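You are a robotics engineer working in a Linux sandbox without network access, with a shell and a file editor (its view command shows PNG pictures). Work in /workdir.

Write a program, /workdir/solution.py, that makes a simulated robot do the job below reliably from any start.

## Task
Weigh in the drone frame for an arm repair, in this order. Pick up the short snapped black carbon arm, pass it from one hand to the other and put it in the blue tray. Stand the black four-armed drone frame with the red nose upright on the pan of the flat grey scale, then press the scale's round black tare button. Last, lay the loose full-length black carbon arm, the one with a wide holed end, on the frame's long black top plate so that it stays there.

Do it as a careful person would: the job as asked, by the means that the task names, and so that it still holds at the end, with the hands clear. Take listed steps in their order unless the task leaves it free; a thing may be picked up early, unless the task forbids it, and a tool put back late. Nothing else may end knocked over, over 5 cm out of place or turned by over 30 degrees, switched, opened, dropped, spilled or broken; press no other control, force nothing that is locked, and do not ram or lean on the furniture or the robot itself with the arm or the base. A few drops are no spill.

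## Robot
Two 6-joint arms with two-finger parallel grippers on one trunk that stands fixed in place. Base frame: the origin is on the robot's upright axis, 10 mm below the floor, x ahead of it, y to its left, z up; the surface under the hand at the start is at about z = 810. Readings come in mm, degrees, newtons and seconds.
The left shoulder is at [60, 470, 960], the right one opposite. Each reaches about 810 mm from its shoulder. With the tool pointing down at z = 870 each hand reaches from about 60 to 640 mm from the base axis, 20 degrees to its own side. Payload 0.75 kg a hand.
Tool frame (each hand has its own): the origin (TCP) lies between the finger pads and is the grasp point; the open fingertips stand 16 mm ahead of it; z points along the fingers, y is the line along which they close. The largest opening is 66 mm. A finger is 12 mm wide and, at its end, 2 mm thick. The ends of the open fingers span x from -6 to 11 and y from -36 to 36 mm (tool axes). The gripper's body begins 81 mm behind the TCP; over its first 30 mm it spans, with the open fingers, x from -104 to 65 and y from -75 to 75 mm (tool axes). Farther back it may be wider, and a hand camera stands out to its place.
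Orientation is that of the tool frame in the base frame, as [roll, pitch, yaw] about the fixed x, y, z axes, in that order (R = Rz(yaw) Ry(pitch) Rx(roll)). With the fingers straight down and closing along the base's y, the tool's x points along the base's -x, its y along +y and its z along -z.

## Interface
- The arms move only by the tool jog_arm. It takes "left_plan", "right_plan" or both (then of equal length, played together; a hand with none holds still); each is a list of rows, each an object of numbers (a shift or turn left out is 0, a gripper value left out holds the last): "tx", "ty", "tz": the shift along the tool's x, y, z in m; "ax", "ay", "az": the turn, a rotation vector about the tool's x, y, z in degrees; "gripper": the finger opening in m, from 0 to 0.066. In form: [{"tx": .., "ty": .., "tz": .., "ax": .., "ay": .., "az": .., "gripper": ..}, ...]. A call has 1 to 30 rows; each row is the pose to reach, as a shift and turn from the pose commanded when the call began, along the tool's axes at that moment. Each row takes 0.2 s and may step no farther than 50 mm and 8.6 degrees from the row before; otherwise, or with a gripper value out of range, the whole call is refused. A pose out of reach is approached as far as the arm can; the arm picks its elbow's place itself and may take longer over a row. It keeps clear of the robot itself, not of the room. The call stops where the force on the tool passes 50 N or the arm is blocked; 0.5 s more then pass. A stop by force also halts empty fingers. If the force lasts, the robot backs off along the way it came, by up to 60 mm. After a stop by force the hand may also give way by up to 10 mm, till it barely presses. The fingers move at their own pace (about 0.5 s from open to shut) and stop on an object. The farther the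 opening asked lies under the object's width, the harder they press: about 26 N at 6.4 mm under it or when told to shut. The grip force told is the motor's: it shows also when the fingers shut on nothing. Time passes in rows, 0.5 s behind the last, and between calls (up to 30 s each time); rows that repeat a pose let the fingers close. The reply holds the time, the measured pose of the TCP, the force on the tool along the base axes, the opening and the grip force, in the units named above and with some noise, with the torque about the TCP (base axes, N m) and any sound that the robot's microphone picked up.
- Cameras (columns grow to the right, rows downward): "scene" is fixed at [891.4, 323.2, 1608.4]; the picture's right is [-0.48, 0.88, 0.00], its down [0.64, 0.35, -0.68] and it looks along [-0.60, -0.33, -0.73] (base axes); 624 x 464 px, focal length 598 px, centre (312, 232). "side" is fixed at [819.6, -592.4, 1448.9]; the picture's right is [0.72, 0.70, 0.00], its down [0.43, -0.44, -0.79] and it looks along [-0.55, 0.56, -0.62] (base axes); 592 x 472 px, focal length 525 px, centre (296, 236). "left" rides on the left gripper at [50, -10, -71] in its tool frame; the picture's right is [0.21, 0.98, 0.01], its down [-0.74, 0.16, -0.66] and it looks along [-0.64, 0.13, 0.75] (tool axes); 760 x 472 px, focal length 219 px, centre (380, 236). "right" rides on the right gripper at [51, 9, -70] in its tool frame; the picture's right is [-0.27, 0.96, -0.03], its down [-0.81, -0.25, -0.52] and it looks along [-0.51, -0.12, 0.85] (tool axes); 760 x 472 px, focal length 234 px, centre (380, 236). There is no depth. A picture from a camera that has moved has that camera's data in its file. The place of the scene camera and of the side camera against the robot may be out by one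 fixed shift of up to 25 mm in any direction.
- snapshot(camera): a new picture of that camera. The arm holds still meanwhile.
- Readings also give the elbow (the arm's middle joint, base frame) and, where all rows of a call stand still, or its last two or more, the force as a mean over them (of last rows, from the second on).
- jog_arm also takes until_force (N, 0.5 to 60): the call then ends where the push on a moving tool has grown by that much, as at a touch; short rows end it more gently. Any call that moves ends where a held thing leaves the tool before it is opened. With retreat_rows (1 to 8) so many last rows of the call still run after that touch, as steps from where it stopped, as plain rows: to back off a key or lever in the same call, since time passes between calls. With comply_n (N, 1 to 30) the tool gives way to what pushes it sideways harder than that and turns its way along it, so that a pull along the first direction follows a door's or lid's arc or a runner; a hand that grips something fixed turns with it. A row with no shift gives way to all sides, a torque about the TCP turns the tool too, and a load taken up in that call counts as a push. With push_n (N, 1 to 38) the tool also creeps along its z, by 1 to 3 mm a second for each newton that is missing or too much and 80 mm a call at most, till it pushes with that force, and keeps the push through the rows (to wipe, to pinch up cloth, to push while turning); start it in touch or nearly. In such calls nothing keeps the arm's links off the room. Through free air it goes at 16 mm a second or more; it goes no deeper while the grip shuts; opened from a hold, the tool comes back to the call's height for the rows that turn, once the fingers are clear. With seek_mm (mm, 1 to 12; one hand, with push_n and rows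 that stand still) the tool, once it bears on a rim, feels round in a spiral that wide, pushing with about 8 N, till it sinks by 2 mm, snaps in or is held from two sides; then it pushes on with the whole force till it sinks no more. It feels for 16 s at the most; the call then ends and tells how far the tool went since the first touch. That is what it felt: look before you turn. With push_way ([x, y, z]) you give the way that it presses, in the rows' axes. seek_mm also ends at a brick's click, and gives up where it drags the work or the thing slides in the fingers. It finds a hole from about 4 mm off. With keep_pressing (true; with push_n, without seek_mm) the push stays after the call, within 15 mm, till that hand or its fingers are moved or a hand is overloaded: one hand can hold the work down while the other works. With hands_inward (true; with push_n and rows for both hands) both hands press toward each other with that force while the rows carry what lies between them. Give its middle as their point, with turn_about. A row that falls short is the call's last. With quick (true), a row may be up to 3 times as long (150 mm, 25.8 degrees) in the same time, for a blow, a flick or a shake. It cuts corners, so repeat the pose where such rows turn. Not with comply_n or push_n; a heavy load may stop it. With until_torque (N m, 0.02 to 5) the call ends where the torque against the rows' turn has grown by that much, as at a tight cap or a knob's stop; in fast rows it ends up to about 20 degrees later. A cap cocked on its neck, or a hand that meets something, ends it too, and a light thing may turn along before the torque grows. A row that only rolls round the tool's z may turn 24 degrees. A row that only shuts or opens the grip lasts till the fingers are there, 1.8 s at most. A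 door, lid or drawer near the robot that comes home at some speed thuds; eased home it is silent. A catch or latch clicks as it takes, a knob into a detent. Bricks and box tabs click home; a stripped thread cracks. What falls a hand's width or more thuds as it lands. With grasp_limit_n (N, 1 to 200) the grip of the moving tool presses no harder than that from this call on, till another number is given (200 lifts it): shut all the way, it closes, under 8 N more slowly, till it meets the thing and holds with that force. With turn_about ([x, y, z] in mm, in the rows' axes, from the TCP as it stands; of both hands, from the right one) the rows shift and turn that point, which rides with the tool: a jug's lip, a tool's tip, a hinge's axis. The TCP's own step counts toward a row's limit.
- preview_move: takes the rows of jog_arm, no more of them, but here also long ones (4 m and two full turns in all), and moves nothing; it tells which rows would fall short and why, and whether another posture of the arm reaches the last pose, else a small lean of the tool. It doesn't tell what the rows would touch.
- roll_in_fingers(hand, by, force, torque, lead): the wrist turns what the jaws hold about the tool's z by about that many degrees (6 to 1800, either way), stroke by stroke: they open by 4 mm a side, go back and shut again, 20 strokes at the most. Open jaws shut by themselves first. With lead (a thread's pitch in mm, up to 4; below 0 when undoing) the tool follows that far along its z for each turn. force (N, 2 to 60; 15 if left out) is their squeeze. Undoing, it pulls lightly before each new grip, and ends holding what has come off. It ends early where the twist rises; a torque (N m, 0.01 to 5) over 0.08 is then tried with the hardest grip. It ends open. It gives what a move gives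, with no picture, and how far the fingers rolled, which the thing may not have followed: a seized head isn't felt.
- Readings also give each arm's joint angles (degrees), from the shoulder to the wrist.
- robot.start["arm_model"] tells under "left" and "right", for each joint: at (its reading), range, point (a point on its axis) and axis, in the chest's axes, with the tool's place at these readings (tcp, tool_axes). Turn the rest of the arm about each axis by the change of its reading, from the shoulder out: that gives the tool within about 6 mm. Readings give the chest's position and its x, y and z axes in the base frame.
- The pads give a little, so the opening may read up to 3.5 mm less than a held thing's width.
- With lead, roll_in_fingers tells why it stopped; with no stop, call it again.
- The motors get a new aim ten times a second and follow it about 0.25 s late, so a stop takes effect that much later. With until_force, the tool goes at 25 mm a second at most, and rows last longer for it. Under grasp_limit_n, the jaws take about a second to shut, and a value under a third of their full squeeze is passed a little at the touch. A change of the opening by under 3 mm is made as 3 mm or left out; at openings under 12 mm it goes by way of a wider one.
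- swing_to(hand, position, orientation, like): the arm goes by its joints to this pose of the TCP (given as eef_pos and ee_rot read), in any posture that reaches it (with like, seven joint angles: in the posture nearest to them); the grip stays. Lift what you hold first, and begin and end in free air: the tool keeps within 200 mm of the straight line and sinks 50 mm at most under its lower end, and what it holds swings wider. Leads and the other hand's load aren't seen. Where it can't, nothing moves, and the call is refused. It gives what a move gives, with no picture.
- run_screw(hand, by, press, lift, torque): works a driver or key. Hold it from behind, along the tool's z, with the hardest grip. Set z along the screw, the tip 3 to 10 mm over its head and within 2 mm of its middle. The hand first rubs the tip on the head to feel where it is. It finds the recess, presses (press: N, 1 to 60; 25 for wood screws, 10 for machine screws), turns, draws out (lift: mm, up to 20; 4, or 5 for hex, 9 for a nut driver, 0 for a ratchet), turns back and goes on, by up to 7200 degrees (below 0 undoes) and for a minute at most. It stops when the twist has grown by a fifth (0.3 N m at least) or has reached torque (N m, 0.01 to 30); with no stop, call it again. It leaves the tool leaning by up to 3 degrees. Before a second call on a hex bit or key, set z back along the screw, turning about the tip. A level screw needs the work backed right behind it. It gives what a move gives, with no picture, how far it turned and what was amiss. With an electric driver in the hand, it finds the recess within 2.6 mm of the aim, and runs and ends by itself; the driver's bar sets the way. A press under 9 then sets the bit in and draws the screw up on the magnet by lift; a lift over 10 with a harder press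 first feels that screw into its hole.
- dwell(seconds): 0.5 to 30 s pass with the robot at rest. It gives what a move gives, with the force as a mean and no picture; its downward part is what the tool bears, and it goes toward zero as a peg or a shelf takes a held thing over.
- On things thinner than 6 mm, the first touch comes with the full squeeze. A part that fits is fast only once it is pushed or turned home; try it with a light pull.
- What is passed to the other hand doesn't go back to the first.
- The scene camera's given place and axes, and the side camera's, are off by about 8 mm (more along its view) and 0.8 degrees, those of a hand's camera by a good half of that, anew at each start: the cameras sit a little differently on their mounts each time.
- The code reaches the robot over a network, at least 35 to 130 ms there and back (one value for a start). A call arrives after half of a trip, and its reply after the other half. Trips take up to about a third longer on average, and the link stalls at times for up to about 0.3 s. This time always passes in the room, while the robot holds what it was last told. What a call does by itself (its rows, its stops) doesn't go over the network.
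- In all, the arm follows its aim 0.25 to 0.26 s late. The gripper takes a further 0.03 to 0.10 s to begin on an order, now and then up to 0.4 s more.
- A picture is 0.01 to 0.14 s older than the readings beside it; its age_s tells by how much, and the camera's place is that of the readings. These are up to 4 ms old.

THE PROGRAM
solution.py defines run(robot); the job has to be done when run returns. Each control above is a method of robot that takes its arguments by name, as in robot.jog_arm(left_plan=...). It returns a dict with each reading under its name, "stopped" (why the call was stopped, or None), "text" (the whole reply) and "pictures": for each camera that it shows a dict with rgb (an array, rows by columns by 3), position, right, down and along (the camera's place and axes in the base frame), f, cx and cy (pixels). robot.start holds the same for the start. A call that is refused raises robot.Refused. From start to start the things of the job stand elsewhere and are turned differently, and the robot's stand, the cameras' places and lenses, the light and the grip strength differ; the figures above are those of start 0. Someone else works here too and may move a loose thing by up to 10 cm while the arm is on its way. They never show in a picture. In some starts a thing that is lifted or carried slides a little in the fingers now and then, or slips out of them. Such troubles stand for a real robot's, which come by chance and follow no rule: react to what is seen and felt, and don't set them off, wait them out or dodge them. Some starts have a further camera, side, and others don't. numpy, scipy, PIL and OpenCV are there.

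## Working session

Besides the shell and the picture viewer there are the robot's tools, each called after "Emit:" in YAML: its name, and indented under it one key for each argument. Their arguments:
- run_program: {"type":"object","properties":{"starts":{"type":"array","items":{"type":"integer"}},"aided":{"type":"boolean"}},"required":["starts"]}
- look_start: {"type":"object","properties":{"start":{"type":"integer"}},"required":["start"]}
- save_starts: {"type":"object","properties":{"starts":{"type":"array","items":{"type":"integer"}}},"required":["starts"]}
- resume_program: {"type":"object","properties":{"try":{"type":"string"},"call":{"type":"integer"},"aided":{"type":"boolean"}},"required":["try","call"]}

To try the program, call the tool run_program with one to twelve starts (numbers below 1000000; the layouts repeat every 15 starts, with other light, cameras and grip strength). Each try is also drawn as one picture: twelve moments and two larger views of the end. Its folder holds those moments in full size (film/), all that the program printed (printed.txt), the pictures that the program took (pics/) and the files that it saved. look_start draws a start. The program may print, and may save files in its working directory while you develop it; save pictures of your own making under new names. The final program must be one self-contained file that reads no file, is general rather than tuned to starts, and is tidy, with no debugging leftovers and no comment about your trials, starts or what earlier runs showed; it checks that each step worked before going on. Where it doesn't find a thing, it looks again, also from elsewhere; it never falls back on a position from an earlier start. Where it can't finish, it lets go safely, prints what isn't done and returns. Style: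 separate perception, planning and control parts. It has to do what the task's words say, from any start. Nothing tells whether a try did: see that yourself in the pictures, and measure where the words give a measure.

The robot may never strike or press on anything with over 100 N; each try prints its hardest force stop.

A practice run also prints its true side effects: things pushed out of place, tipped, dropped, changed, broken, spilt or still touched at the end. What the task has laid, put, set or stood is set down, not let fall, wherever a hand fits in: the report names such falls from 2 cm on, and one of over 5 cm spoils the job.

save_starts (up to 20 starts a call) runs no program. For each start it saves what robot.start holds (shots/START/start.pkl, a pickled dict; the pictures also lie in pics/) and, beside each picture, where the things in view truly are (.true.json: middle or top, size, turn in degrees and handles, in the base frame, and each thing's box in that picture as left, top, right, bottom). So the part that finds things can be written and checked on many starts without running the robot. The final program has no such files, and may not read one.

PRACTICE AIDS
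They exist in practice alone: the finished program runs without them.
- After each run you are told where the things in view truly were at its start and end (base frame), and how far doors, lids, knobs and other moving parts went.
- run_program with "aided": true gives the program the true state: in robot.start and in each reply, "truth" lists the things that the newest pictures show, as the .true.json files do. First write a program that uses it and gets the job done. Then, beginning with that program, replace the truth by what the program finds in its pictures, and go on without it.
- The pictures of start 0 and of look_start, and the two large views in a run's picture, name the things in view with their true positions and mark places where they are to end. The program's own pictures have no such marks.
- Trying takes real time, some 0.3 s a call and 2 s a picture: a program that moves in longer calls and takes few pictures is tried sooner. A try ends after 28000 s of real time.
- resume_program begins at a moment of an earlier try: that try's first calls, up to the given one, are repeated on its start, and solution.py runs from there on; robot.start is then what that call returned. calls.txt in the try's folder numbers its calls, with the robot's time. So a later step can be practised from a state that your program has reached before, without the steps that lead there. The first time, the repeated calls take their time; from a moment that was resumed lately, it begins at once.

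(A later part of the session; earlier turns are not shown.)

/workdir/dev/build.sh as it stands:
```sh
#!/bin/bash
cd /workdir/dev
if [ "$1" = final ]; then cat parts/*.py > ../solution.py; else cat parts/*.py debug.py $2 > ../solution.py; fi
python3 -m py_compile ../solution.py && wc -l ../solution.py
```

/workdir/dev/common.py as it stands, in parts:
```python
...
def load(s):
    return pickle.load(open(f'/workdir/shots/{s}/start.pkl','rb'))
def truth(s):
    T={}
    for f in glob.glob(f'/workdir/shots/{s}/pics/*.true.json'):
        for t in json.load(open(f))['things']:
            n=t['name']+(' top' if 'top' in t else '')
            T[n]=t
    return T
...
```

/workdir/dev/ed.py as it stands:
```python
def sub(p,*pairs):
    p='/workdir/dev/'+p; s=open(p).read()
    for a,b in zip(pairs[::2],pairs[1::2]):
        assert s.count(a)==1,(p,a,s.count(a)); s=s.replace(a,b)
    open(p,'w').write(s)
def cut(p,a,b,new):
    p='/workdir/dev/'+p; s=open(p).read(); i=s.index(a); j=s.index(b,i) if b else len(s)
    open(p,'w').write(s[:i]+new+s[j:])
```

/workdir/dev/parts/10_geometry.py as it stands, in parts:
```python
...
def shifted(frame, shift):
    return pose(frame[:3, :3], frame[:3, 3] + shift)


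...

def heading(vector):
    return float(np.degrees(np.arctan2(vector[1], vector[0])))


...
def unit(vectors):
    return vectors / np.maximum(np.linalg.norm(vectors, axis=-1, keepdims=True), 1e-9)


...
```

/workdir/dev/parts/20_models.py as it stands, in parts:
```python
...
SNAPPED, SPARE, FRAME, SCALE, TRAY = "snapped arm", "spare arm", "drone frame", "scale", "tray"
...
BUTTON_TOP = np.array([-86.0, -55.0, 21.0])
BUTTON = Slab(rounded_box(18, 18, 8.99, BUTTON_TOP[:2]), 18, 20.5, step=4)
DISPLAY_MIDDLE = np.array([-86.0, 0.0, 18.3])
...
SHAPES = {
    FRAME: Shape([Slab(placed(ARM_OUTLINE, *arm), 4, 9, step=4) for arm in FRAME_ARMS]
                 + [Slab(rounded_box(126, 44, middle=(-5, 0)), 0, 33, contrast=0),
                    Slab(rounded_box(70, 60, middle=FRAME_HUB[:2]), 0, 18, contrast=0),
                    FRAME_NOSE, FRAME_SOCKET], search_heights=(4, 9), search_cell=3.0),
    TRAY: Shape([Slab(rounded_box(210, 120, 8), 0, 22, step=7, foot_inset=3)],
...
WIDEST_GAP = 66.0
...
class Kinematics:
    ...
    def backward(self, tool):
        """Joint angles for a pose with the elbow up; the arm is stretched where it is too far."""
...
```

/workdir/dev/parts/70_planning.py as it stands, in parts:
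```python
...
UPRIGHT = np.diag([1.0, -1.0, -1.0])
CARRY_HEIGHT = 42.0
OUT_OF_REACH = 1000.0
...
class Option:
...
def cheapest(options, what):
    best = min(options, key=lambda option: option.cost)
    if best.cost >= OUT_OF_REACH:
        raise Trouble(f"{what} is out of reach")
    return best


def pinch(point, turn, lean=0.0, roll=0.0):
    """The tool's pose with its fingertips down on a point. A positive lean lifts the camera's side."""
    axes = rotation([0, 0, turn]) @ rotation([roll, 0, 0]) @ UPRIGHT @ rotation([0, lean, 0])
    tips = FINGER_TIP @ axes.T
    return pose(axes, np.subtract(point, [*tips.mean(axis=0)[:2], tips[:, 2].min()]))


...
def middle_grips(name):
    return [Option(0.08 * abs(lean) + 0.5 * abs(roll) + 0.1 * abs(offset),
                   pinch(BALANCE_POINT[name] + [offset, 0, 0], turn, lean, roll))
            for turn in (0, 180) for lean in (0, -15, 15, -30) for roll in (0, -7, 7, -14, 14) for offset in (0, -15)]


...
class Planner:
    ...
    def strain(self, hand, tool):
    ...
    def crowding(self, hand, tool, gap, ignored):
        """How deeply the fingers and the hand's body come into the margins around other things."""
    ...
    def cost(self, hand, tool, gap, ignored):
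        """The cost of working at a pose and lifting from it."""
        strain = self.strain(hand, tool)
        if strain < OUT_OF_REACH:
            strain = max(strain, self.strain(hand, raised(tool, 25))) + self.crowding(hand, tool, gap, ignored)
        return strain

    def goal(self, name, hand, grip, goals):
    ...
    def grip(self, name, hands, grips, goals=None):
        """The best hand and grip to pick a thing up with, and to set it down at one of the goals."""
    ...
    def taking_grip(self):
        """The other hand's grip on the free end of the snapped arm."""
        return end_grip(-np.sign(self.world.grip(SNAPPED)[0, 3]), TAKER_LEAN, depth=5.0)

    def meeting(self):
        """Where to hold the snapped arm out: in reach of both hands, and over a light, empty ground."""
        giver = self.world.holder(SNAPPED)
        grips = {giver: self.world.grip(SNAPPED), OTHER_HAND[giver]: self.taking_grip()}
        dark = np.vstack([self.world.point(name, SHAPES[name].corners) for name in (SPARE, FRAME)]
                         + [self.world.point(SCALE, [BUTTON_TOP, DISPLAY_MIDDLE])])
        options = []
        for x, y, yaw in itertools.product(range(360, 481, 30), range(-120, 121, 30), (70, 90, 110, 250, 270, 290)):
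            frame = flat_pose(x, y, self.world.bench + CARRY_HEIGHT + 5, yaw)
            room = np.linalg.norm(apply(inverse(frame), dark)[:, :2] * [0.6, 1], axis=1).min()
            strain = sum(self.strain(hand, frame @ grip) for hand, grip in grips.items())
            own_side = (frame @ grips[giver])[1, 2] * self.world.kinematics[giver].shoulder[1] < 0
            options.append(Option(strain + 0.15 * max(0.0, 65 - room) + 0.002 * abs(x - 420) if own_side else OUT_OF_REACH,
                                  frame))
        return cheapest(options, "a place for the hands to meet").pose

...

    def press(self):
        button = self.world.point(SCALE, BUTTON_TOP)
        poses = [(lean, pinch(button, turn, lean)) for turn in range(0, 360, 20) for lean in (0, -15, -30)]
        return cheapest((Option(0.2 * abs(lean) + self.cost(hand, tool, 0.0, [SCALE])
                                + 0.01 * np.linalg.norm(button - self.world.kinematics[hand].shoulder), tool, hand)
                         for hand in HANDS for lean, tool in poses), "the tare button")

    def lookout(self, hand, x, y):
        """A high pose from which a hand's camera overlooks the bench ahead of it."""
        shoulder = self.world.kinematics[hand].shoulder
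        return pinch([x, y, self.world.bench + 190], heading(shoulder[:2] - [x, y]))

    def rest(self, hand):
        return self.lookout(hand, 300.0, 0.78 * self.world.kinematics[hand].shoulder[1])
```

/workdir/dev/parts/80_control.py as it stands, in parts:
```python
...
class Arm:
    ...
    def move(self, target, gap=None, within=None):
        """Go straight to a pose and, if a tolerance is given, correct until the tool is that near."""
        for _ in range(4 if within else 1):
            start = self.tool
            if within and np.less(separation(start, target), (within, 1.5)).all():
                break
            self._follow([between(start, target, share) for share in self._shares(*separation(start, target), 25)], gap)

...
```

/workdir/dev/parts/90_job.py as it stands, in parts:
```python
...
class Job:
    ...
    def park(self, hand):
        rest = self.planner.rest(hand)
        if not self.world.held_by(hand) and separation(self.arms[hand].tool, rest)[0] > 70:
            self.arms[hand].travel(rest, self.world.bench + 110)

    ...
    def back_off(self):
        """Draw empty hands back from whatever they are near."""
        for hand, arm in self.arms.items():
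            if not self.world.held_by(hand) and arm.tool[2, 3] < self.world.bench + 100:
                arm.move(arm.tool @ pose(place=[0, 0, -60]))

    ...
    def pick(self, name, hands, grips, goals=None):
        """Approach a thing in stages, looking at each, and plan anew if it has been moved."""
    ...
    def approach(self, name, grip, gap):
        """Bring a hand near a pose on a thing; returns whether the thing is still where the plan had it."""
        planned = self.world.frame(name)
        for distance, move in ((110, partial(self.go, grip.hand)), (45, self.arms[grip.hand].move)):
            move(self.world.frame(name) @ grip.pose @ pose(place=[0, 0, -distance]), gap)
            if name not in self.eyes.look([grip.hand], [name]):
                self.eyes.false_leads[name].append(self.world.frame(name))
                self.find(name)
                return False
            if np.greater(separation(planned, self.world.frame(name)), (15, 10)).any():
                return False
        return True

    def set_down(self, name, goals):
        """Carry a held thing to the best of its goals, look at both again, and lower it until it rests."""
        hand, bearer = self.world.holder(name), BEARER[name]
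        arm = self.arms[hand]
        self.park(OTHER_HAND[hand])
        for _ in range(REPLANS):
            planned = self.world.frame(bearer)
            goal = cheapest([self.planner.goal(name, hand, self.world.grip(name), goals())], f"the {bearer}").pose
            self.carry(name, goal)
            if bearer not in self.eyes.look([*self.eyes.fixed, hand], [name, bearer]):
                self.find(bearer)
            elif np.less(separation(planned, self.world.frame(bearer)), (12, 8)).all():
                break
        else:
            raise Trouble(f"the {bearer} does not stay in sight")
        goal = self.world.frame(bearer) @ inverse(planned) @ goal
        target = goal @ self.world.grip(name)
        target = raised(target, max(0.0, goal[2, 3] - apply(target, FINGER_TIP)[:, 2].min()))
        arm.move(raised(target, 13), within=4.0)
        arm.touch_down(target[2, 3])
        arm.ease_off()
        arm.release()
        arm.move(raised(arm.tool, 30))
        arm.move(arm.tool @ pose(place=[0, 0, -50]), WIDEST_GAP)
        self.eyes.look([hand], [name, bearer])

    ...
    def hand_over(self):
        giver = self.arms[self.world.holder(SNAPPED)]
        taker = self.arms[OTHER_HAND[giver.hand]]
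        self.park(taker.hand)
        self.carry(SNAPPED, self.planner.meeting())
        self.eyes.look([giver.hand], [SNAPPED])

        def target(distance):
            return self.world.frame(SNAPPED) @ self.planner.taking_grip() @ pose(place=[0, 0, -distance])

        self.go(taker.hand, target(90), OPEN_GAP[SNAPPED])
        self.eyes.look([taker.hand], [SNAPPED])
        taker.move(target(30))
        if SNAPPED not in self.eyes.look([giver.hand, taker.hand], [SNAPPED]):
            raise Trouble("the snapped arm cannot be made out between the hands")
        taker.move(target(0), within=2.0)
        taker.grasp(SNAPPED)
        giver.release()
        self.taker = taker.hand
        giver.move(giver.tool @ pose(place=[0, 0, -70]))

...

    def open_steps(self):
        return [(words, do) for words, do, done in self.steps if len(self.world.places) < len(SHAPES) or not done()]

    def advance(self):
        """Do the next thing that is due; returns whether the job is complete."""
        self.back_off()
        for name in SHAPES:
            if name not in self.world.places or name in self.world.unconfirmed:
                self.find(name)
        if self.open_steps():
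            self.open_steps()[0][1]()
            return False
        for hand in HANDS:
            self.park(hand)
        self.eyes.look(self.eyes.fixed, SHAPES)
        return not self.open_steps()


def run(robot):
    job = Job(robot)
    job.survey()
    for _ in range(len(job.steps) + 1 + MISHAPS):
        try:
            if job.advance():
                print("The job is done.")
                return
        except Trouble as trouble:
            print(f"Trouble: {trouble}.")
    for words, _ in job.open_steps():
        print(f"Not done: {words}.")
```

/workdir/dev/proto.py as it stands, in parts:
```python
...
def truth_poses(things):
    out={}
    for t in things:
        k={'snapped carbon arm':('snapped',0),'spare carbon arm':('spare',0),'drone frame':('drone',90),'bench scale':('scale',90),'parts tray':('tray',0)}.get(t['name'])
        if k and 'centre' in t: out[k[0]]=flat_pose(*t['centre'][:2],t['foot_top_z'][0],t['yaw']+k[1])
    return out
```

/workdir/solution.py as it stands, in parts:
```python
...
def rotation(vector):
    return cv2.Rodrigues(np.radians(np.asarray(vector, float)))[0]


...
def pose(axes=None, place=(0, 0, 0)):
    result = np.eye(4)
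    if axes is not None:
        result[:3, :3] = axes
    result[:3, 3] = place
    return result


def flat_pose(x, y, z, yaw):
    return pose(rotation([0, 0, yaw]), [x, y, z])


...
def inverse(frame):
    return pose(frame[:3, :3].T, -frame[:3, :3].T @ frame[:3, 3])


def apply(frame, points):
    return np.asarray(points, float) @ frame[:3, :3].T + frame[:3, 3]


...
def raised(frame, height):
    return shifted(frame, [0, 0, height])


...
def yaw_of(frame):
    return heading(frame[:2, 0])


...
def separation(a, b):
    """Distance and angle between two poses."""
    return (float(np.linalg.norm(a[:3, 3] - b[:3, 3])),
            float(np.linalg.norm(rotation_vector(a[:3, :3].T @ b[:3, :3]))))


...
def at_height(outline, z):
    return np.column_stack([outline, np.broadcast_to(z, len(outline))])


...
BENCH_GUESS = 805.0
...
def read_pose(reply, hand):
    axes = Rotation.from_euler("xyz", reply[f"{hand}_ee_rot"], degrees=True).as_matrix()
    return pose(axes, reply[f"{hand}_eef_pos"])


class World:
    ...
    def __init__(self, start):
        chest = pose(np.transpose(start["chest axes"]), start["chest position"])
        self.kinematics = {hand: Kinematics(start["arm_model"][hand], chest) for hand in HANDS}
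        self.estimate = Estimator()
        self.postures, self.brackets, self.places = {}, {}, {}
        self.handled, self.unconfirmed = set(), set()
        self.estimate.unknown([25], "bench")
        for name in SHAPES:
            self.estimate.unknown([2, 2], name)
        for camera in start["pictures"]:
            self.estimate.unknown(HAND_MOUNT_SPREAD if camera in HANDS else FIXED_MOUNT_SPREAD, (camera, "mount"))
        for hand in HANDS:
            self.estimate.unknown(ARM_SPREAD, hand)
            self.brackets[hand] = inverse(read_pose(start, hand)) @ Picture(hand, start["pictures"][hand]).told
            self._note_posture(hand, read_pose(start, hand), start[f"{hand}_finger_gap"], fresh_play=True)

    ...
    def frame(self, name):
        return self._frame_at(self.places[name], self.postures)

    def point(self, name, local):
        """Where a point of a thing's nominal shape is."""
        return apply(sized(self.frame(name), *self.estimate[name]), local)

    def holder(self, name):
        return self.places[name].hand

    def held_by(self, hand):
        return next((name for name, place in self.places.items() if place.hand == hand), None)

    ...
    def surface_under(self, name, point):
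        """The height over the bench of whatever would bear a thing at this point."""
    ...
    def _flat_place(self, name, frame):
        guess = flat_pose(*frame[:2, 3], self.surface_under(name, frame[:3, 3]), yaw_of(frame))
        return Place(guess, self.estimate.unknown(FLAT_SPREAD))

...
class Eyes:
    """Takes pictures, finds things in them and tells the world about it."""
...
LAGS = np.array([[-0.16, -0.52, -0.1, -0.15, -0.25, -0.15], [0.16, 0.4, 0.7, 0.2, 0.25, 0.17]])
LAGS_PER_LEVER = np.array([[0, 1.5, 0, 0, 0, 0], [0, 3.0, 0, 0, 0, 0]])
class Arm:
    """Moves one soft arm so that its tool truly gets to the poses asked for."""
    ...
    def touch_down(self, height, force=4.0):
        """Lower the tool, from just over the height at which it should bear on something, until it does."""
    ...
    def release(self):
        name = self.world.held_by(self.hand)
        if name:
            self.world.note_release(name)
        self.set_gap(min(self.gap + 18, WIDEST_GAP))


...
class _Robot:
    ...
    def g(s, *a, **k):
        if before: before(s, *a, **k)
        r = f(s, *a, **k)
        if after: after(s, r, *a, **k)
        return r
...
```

Emit:
run_program:
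  starts: [1,2,3,10]
  aided: true

```text
start 1: the program ran to its end; ended at 0 s after 0 calls; force stops 0; side effects: none; picture: runs/007_start1/film.png
truly, at the start (base frame, mm): snapped carbon arm middle [464.0, -353.0, 792.0], turned 90.0 degrees; parts tray top [350.0, 311.0, 792.0], turned 87.0 degrees; drone frame middle [639.0, -67.0, 807.0], turned -83.0 degrees; bench scale pan top [413.0, -49.0, 808.0], turned -87.0 degrees; bench scale tare button middle [312.0, -109.0, 809.0], slid to -0.0 (shut 0.0, open 2.0); spare carbon arm middle [351.0, -289.0, 792.0], turned -79.0 degrees; carbon top plate middle [626.0, -68.0, 821.0], turned -83.0 degrees; bench scale middle [395.0, -50.0, 799.0], turned -87.0 degrees; parts tray middle [350.0, 311.0, 801.0], turned 87.0 degrees; drone battery socket middle [571.0, -79.0, 819.0], turned -83.0 degrees; rear left drone arm middle [596.0, -14.0, 796.0], turned 135.0 degrees; crosswise carbon strip end middle [575.0, 263.0, 790.0], turned to 0.0 degrees (shut -100.0, open 100.0); crosswise carbon strip middle [548.0, 333.0, 790.0], turned -69.0 degrees; woven carbon strip end middle [615.0, 259.0, 790.0], turned to -0.0 degrees (shut -100.0, open 100.0); middle plate with press nuts middle [647.0, -66.0, 801.0], turned -83.0 degrees; rear right drone arm middle [610.0, -128.0, 796.0], turned -121.0 degrees
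truly, at the end (base frame, mm): snapped carbon arm middle [464.0, -353.0, 792.0], turned 90.0 degrees; parts tray top [350.0, 311.0, 792.0], turned 87.0 degrees; drone frame middle [639.0, -67.0, 807.0], turned -83.0 degrees; bench scale pan top [413.0, -49.0, 808.0], turned -87.0 degrees; bench scale tare button middle [312.0, -109.0, 809.0], slid to -0.0 (shut 0.0, open 2.0); spare carbon arm middle [351.0, -289.0, 792.0], turned -79.0 degrees; carbon top plate middle [626.0, -68.0, 821.0], turned -83.0 degrees; bench scale middle [395.0, -50.0, 799.0], turned -87.0 degrees; parts tray middle [350.0, 311.0, 801.0], turned 87.0 degrees; drone battery socket middle [571.0, -79.0, 819.0], turned -83.0 degrees; rear left drone arm middle [596.0, -14.0, 796.0], turned 135.0 degrees; crosswise carbon strip end middle [575.0, 263.0, 790.0], turned to 0.0 degrees (shut -100.0, open 100.0); crosswise carbon strip middle [548.0, 333.0, 790.0], turned -69.0 degrees; woven carbon strip end middle [615.0, 259.0, 790.0], turned to -0.0 degrees (shut -100.0, open 100.0); middle plate with press nuts middle [647.0, -66.0, 801.0], turned -83.0 degrees; rear right drone arm middle [610.0, -128.0, 796.0], turned -121.0 degrees
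truly, parts that move: bench scale tare button slides from 0 (shut) to 2 (open) mm: -0 at the start, -0 to -0 on the way, -0 at the end; crosswise carbon strip end turns from -100 (shut) to 100 (open) degrees: 0 at the start, 0 to 0 on the way, 0 at the end; woven carbon strip end turns from -100 (shut) to 100 (open) degrees: -0 at the start, -0 to -0 on the way, -0 at the end
CRASH line 1632, in run
    try: _run(_J['r'])
         ~~~~^^^^^^^^^
  File "solution.py", line 1546, in run
    job = Job(robot)
  File "solution.py", line 1349, in __init__
    ("lay the spare arm on the frame's top plate", self.lay_spare_arm_on_frame,
                                                   ^^^^^^^^^^^^^^^^^^^^^^^^^^^
AttributeError: 'Job' object has no attribute 'lay_spare_arm_on_frame'

start 2: the program ran to its end; ended at 0 s after 0 calls; force stops 0; side effects: none; picture: runs/007_start2/film.png
truly, at the start (base frame, mm): snapped carbon arm middle [486.0, -221.0, 805.0], turned -71.0 degrees; parts tray top [298.0, 339.0, 805.0], turned -62.0 degrees; drone frame middle [645.0, 50.0, 820.0], turned -81.0 degrees; bench scale pan top [416.0, 54.0, 820.0], turned -82.0 degrees; bench scale tare button middle [321.0, -15.0, 821.0], slid to -0.0 (shut 0.0, open 2.0); spare carbon arm middle [445.0, -93.0, 805.0], turned 156.0 degrees; carbon top plate middle [633.0, 48.0, 834.0], turned -81.0 degrees; bench scale middle [398.0, 51.0, 811.0], turned -82.0 degrees; parts tray middle [298.0, 339.0, 813.0], turned -62.0 degrees; drone battery socket middle [578.0, 35.0, 831.0], turned -81.0 degrees; rear left drone arm middle [601.0, 100.0, 809.0], turned 137.0 degrees; crosswise carbon strip end middle [515.0, 368.0, 803.0], turned to 0.0 degrees (shut -100.0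, open 100.0); throttle stick middle [716.0, -736.0, 861.0], turned to -25.0 degrees (shut -25.0, open 25.0); radio controller middle [727.0, -781.0, 834.0], turned -92.0 degrees; left stick gimbal middle [727.0, -736.0, 842.0], turned to 0.0 degrees (shut -22.0, open 22.0); controller power button middle [723.0, -781.0, 845.0], slid to -0.0 (shut 0.0, open 2.0)
truly, at the end (base frame, mm): snapped carbon arm middle [486.0, -221.0, 805.0], turned -71.0 degrees; parts tray top [298.0, 339.0, 805.0], turned -62.0 degrees; drone frame middle [645.0, 50.0, 820.0], turned -81.0 degrees; bench scale pan top [416.0, 54.0, 820.0], turned -82.0 degrees; bench scale tare button middle [321.0, -15.0, 821.0], slid to -0.0 (shut 0.0, open 2.0); spare carbon arm middle [445.0, -93.0, 805.0], turned 156.0 degrees; carbon top plate middle [633.0, 48.0, 834.0], turned -81.0 degrees; bench scale middle [398.0, 51.0, 811.0], turned -82.0 degrees; parts tray middle [298.0, 339.0, 813.0], turned -62.0 degrees; drone battery socket middle [578.0, 35.0, 831.0], turned -81.0 degrees; rear left drone arm middle [601.0, 100.0, 809.0], turned 137.0 degrees; crosswise carbon strip end middle [515.0, 368.0, 803.0], turned to 0.0 degrees (shut -100.0, open 100.0); throttle stick middle [716.0, -736.0, 861.0], turned to -25.0 degrees (shut -25.0, open 25.0); radio controller middle [727.0, -781.0, 834.0], turned -92.0 degrees; left stick gimbal middle [727.0, -736.0, 842.0], turned to 0.0 degrees (shut -22.0, open 22.0); controller power button middle [723.0, -781.0, 845.0], slid to -0.0 (shut 0.0, open 2.0)
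truly, parts that move: bench scale tare button slides from 0 (shut) to 2 (open) mm: -0 at the start, -0 to -0 on the way, -0 at the end; crosswise carbon strip end turns from -100 (shut) to 100 (open) degrees: 0 at the start, 0 to 0 on the way, 0 at the end; throttle stick turns from -25 (shut) to 25 (open) degrees: -25 at the start, -25 to -25 on the way, -25 at the end; left stick gimbal turns from -22 (shut) to 22 (open) degrees: 0 at the start, 0 to 0 on the way, 0 at the end; controller power button slides from 0 (shut) to 2 (open) mm: -0 at the start, -0 to -0 on the way, -0 at the end
CRASH line 1632, in run
    try: _run(_J['r'])
         ~~~~^^^^^^^^^
  File "solution.py", line 1546, in run
    job = Job(robot)
  File "solution.py", line 1349, in __init__
    ("lay the spare arm on the frame's top plate", self.lay_spare_arm_on_frame,
                                                   ^^^^^^^^^^^^^^^^^^^^^^^^^^^
AttributeError: 'Job' object has no attribute 'lay_spare_arm_on_frame'

start 3: the program ran to its end; ended at 0 s after 0 calls; force stops 0; side effects: none; picture: runs/007_start3/film.png
truly, at the start (base frame, mm): snapped carbon arm middle [383.0, -183.0, 797.0], turned 146.0 degrees; parts tray top [449.0, 319.0, 797.0], turned 167.0 degrees; drone frame middle [646.0, 87.0, 812.0], turned -84.0 degrees; bench scale pan top [418.0, 90.0, 813.0], turned -89.0 degrees; bench scale tare button middle [315.0, 33.0, 814.0], slid to -0.0 (shut 0.0, open 2.0); spare carbon arm middle [340.0, -74.0, 797.0], turned -150.0 degrees; carbon top plate middle [633.0, 86.0, 826.0], turned -84.0 degrees; bench scale middle [400.0, 89.0, 804.0], turned -89.0 degrees; parts tray middle [449.0, 319.0, 806.0], turned 167.0 degrees; drone battery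 socket middle [578.0, 76.0, 824.0], turned -84.0 degrees; rear left drone arm middle [604.0, 140.0, 801.0], turned 134.0 degrees; crosswise carbon strip end middle [535.0, 425.0, 795.0], turned to 0.0 degrees (shut -100.0, open 100.0); battery checker middle [606.0, -199.0, 808.0], turned -34.0 degrees; rear right drone arm middle [616.0, 27.0, 801.0], turned -122.0 degrees
truly, at the end (base frame, mm): snapped carbon arm middle [383.0, -183.0, 797.0], turned 146.0 degrees; parts tray top [449.0, 319.0, 797.0], turned 167.0 degrees; drone frame middle [646.0, 87.0, 812.0], turned -84.0 degrees; bench scale pan top [418.0, 90.0, 813.0], turned -89.0 degrees; bench scale tare button middle [315.0, 33.0, 814.0], slid to -0.0 (shut 0.0, open 2.0); spare carbon arm middle [340.0, -74.0, 797.0], turned -150.0 degrees; carbon top plate middle [633.0, 86.0, 826.0], turned -84.0 degrees; bench scale middle [400.0, 89.0, 804.0], turned -89.0 degrees; parts tray middle [449.0, 319.0, 806.0], turned 167.0 degrees; drone battery socket middle [578.0, 76.0, 824.0], turned -84.0 degrees; rear left drone arm middle [604.0, 140.0, 801.0], turned 134.0 degrees; crosswise carbon strip end middle [535.0, 425.0, 795.0], turned to 0.0 degrees (shut -100.0, open 100.0); battery checker middle [606.0, -199.0, 808.0], turned -34.0 degrees; rear right drone arm middle [616.0, 27.0, 801.0], turned -122.0 degrees
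truly, parts that move: bench scale tare button slides from 0 (shut) to 2 (open) mm: -0 at the start, -0 to -0 on the way, -0 at the end; crosswise carbon strip end turns from -100 (shut) to 100 (open) degrees: 0 at the start, 0 to 0 on the way, 0 at the end
CRASH line 1632, in run
    try: _run(_J['r'])
         ~~~~^^^^^^^^^
  File "solution.py", line 1546, in run
    job = Job(robot)
  File "solution.py", line 1349, in __init__
    ("lay the spare arm on the frame's top plate", self.lay_spare_arm_on_frame,
                                                   ^^^^^^^^^^^^^^^^^^^^^^^^^^^
AttributeError: 'Job' object has no attribute 'lay_spare_arm_on_frame'

start 10: the program ran to its end; ended at 0 s after 0 calls; force stops 0; side effects: none; picture: runs/007_start10/film.png
truly, at the start (base frame, mm): snapped carbon arm middle [334.0, -119.0, 807.0], turned -72.0 degrees; parts tray top [373.0, 441.0, 807.0], turned 139.0 degrees; drone frame middle [637.0, 96.0, 821.0], turned -81.0 degrees; bench scale pan top [414.0, 105.0, 822.0], turned -68.0 degrees; bench scale tare button middle [338.0, 15.0, 823.0], slid to -0.0 (shut 0.0, open 2.0); spare carbon arm middle [487.0, -180.0, 807.0], turned 29.0 degrees; carbon top plate middle [625.0, 94.0, 836.0], turned -81.0 degrees; bench scale middle [397.0, 98.0, 813.0], turned -68.0 degrees; drone battery socket middle [570.0, 82.0, 833.0], turned -81.0 degrees; rear right drone arm middle [610.0, 34.0, 810.0], turned -119.0 degrees; battery checker middle [630.0, -189.0, 817.0], turned -119.0 degrees; rear left drone arm middle [593.0, 147.0, 810.0], turned 137.0 degrees; parts tray middle [373.0, 441.0, 816.0], turned 139.0 degrees; middle plate with press nuts middle [646.0, 98.0, 815.0], turned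 -81.0 degrees; crosswise carbon strip end middle [494.0, 426.0, 805.0], turned to -0.0 degrees (shut -100.0, open 100.0); front right drone arm middle [698.0, 48.0, 810.0], turned -43.0 degrees
truly, at the end (base frame, mm): snapped carbon arm middle [334.0, -119.0, 807.0], turned -72.0 degrees; parts tray top [373.0, 441.0, 807.0], turned 139.0 degrees; drone frame middle [637.0, 96.0, 821.0], turned -81.0 degrees; bench scale pan top [414.0, 105.0, 822.0], turned -68.0 degrees; bench scale tare button middle [338.0, 15.0, 823.0], slid to -0.0 (shut 0.0, open 2.0); spare carbon arm middle [487.0, -180.0, 807.0], turned 29.0 degrees; carbon top plate middle [625.0, 94.0, 836.0], turned -81.0 degrees; bench scale middle [397.0, 98.0, 813.0], turned -68.0 degrees; drone battery socket middle [570.0, 82.0, 833.0], turned -81.0 degrees; rear right drone arm middle [610.0, 34.0, 810.0], turned -119.0 degrees; battery checker middle [630.0, -189.0, 817.0], turned -119.0 degrees; rear left drone arm middle [593.0, 147.0, 810.0], turned 137.0 degrees; parts tray middle [373.0, 441.0, 816.0], turned 139.0 degrees; middle plate with press nuts middle [646.0, 98.0, 815.0], turned -81.0 degrees; crosswise carbon strip end middle [494.0, 426.0, 805.0], turned to -0.0 degrees (shut -100.0, open 100.0); front right drone arm middle [698.0, 48.0, 810.0], turned -43.0 degrees
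truly, parts that move: bench scale tare button slides from 0 (shut) to 2 (open) mm: -0 at the start, -0 to -0 on the way, -0 at the end; crosswise carbon strip end turns from -100 (shut) to 100 (open) degrees: -0 at the start, -0 to -0 on the way, -0 at the end
CRASH line 1632, in run
    try: _run(_J['r'])
         ~~~~^^^^^^^^^
  File "solution.py", line 1546, in run
    job = Job(robot)
  File "solution.py", line 1349, in __init__
    ("lay the spare arm on the frame's top plate", self.lay_spare_arm_on_frame,
                                                   ^^^^^^^^^^^^^^^^^^^^^^^^^^^
AttributeError: 'Job' object has no attribute 'lay_spare_arm_on_frame'
```

```bash
cd /workdir/dev; python3 - <<'E'
from ed import *
sub('parts/20_models.py','BUTTON = Slab','BUTTON_TRAVEL = 2.0\nBUTTON = Slab')
sub('parts/70_planning.py','CARRY_HEIGHT = 42.0','CARRY_HEIGHT = {SNAPPED: 44.0, FRAME: 40.0, SPARE: 80.0}','CARRY_HEIGHT + 5','CARRY_HEIGHT[SNAPPED]')
cut('parts/70_planning.py','    def press(self)','    def lookout(','''    def press(self):
        """The hand, and its pose on the scale, to press the tare button with."""
        button = apply(inverse(self.world.frame(SCALE)), self.world.point(SCALE, BUTTON_TOP))
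        presses = [Option(0.2 * abs(lean), pinch(button, turn, lean), hand)
                   for hand in HANDS for turn in range(0, 360, 20) for lean in (0, -15, -30)]
        for press in presses:
            tool = self.world.frame(SCALE) @ press.pose
            reach = np.linalg.norm(tool[:3, 3] - self.world.kinematics[press.hand].shoulder)
            press.cost += self.cost(press.hand, tool, 0.0, [SCALE]) + 0.01 * reach
        return cheapest(presses, "the tare button")

    def display_view(self, tool):
        """A pose, turned like the given one, from which the hand's camera reads the display."""
        return pose(tool[:3, :3], self.world.point(SCALE, DISPLAY_MIDDLE)) @ pose(place=[-20, 0, -100])

    def lookouts(self, name):
        """Hands and poses to search the bench from, the nearest to a thing's last place first."""
        spots = list(itertools.product((280, 420), (-80, 80, -320, 320)))
        if name in self.world.places:
            spots.sort(key=lambda spot: np.linalg.norm(self.world.frame(name)[:2, 3] - spot))
        hands = ["left" if y > 0 else "right" for _, y in spots]
        return [(hand, self.lookout(hand, *spot)) for hand, spot in zip(hands, spots)]

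''')
sub('parts/90_job.py','''    def open_steps(self):''','''    def lay_spare_arm_on_frame(self):
        if not self.world.holder(SPARE):
            self.pick(SPARE, HANDS, middle_grips(SPARE), self.planner.plate_goals)
        self.set_down(SPARE, self.planner.plate_goals)

    # ---- the order of work ----

    def open_steps(self):''','''        return not self.open_steps()
''','''        return not self.open_steps()

    def let_go(self):
        """Set whatever is held down where it is, and take the hands away."""
        for hand, arm in self.arms.items():
            name = self.world.held_by(hand)
            if name:
                foot = self.world.frame(name)[:3, 3]
                with contextlib.suppress(Trouble):
                    arm.touch_down(arm.tool[2, 3] - foot[2] + self.world.bench + self.world.surface_under(name, foot))
                arm.release()
        self.back_off()
        for hand in HANDS:
            self.park(hand)
''','''    for words, _ in job''','''    with contextlib.suppress(Trouble):
        job.let_go()
    for words, _ in job''')
E
cat > mock.py <<'E'
"""Kinematic stand-in with perfect eyes: checks logic, reach and row limits."""
import sys,glob,os,time
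exec(compile(''.join(open(f).read() for f in sorted(glob.glob('/workdir/dev/parts/*.py'))),'/workdir/solution.py','exec'))
from common import load,truth
from proto import truth_poses
np.set_printoptions(precision=0,suppress=True,linewidth=200)
NM=dict(snapped=SNAPPED,spare=SPARE,drone=FRAME,scale=SCALE,tray=TRAY)
class Rob:
    class Refused(Exception): pass
    def __init__(s,st): s.start=st; s.c={h:read_pose(st,h) for h in HANDS}; s.g={h:66. for h in HANDS}; s.n=0; s.floor=None; s.width={h:0 for h in HANDS}; s.warn=set()
    def rep(s,stop=None):
        r={'stopped':stop}; s.n+=1
        for h in HANDS: r[h+'_eef_pos']=s.c[h][:3,3]; r[h+'_ee_rot']=Rotation.from_matrix(s.c[h][:3,:3]).as_euler('xyz',degrees=True); r[h+'_finger_gap']=max(s.g[h],s.width[h])
        return r
    def swing_to(s,**k): return s.rep()
    def jog_arm(s,until_force=None,**k):
        (key,rows),=k.items(); h=key[:-5]; c0=s.c[h]; assert len(rows)<=30; K=s.w.kinematics[h]
        for r in rows:
            T=c0@pose(rotation([r['ax'],r['ay'],r['az']]),np.array([r['tx'],r['ty'],r['tz']])*1000); d,a=separation(T,s.c[h]); assert d<50 and a<8.6
            q=K.backward(T)
            if np.abs(q-K.backward(s.c[h])).max()>30: s.warn.add('jump')
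            if (q<K.limits[:,0]+.1).any() or (q>K.limits[:,1]-.1).any() or q[4]<5 or q[2]<14: s.warn.add(f'limit{np.argmax((q<K.limits[:,0]+.1)|(q>K.limits[:,1]-.1)|(q<[-999,-999,14,-999,5,-999]))}')
            s.c[h]=T; s.g[h]=r.get('gripper',s.g[h]/1000)*1000
            if until_force and T[2,3]<s.floor: s.c[h]=raised(T,s.floor-T[2,3]); return s.rep('force')
        return s.rep()
LAGS*=0; LAGS_PER_LEVER*=0
_td,_gr,_re=Arm.touch_down,Arm.grasp,Arm.release
def td(s,h,*a): s.robot.floor=h; return _td(s,h,*a)
def gr(s,n,*a): s.robot.width[s.hand]=40 if n==FRAME and abs((inverse(s.world.frame(n))@s.tool)[1,3])<25 else 11; s.robot.log.append(s.hand[0]+':'+n[:2]); return _gr(s,n,*a)
def re(s,*a): _re(s,*a); s.robot.width[s.hand]=0
Arm.touch_down,Arm.grasp,Arm.release=td,gr,re
def search(s,p,n):
    w=s.robot.w=s.world; w.estimate.state[w.estimate.columns['bench']]=s.robot.W[SCALE][2,3]-BENCH_GUESS; w.places[n]=w._flat_place(n,s.robot.W[n]); return True
def study(s,p,w): s.world.unconfirmed.clear(); return set(SHAPES)
Eyes.search,Eyes.study,Eyes.take,Eyes.display_digits=search,study,lambda s,c:None,lambda s,c:1
def overlaps(W,n):
    m={}
    for k in W:
        im=np.zeros((700,500),np.uint8)
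        for sl in SHAPES[k].slabs: cv2.fillPoly(im,[((apply(W[k],at_height(sl.outline,0))[:,:2]+[0,700])/2).astype(np.int32)],1)
        m[k]=im
    return any((cv2.dilate(m[n],np.ones((7,7)))&m[k]).any() for k in W if k!=n) or W[n][0,3]<290
rng=np.random.default_rng(int(sys.argv[4]) if len(sys.argv)>4 else 0)
for s in range(int(sys.argv[1]),int(sys.argv[2])):
    r=Rob(load(s%15)); r.W=W={NM[k]:v for k,v in truth_poses(truth(s%15).values()).items()}; r.log=[]; note=''
    if len(sys.argv)>3:
        n=NM[sys.argv[3]]; T=W[n]
        while True:
            a=rng.uniform(0,6.3); d=rng.uniform(60,100); W[n]=flat_pose(T[0,3]+d*np.cos(a),T[1,3]+d*np.sin(a),T[2,3],yaw_of(T)+rng.uniform(-30,30))
            if not overlaps(W,n): break
        note=f'{W[n][:2,3]} {yaw_of(W[n]):.0f}'
    out=[]; import builtins; pr=print; builtins.print=lambda *a:out.append(' '.join(a))
    try: run(r)
    finally: builtins.print=pr
    print(s,note,r.n,*r.log,*r.warn,*list(dict.fromkeys(out))[:1],flush=True)
E
./build.sh; wc -l parts/*; python3 mock.py 0 15
```

```text
1675 ../solution.py
   26 parts/00_head.py
  109 parts/10_geometry.py
  166 parts/20_models.py
  270 parts/30_vision.py
   70 parts/40_estimator.py
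  206 parts/50_world.py
  123 parts/60_eyes.py
  192 parts/70_planning.py
  178 parts/80_control.py
  255 parts/90_job.py
 1595 total
0  74 r:sn l:sn r:dr r:sp limit4 limit2 The job is done.
1  73 r:sn l:sn r:dr r:sp The job is done.
2  75 r:sn l:sn l:dr r:sp The job is done.
3  73 r:sn l:sn l:dr r:sp limit4 limit2 The job is done.
4  73 r:sn l:sn r:dr r:sp The job is done.
5  74 r:sn l:sn l:dr l:sp limit4 The job is done.
6  74 r:sn l:sn r:dr r:sp The job is done.
7  73 r:sn l:sn r:dr r:sp limit2 limit4 limit1 The job is done.
8  76 r:sn l:sn r:dr r:sp The job is done.
9  73 r:sn l:sn l:dr r:sp The job is done.
10  73 r:sn l:sn l:dr r:sp The job is done.
11  71 r:sn l:sn r:dr r:sp limit4 The job is done.
12  72 r:sn l:sn l:dr r:sp The job is done.
13  71 r:sn l:sn l:dr l:sp The job is done.
14  74 r:sn l:sn l:dr r:sp The job is done.
```

```bash
cd /workdir/dev; python3 - <<'E'
from ed import *
sub('parts/70_planning.py','''            strain = max(strain, self.strain(hand, raised(tool, 25))) + self.crowding(hand, tool, gap, ignored)
        return strain
''','''            strain = max(strain, self.strain(hand, raised(tool, 40)),
                         min(self.strain(hand, withdrawn(tool, 110)), 5)) + self.crowding(hand, tool, gap, ignored)
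        return strain

    def backed_off(self, hand, tool, distance):
        """A pose to come from or go back to: along the fingers if the arm can, else more inward."""
        inward = unit(self.world.kinematics[hand].shoulder - tool[:3, 3])
        ways = [-tool[:3, 2], np.array([0, 0, 1]), unit(0.5 * inward + [0, 0, 1])]
        poses = [shifted(tool, distance * way) for way in ways]
        return poses[np.argmin([self.strain(hand, away) + 3 * rank for rank, away in enumerate(poses)])]
''')
sub('parts/10_geometry.py','def heading(','''def withdrawn(tool, distance):
    return shifted(tool, -distance * tool[:3, 2])


def heading(''')
sub('parts/90_job.py','arm.move(arm.tool @ pose(place=[0, 0, -60]))','arm.move(self.planner.backed_off(hand, arm.tool, 60))',
'move(self.world.frame(name) @ grip.pose @ pose(place=[0, 0, -distance]), gap)','move(self.planner.backed_off(grip.hand, self.world.frame(name) @ grip.pose, distance), gap)',
'arm.move(arm.tool @ pose(place=[0, 0, -50]), WIDEST_GAP)','arm.move(self.planner.backed_off(hand, arm.tool, 60), WIDEST_GAP)',
'self.world.frame(SNAPPED) @ self.planner.taking_grip() @ pose(place=[0, 0, -distance])','withdrawn(self.world.frame(SNAPPED) @ self.planner.taking_grip(), distance)',
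'giver.tool @ pose(place=[0, 0, -70])','withdrawn(giver.tool, 70)', 'self.world.bench + 100:','self.world.bench + 80:')
sub('mock.py',"5,-999]))}')","5,-999]))}@'+'/'.join(f.name for f in __import__('traceback').extract_stack()[3:-3]))")
E
./build.sh; python3 mock.py 0 15 | grep -E "limit|jump|Trou"
```

```text
1687 ../solution.py
```

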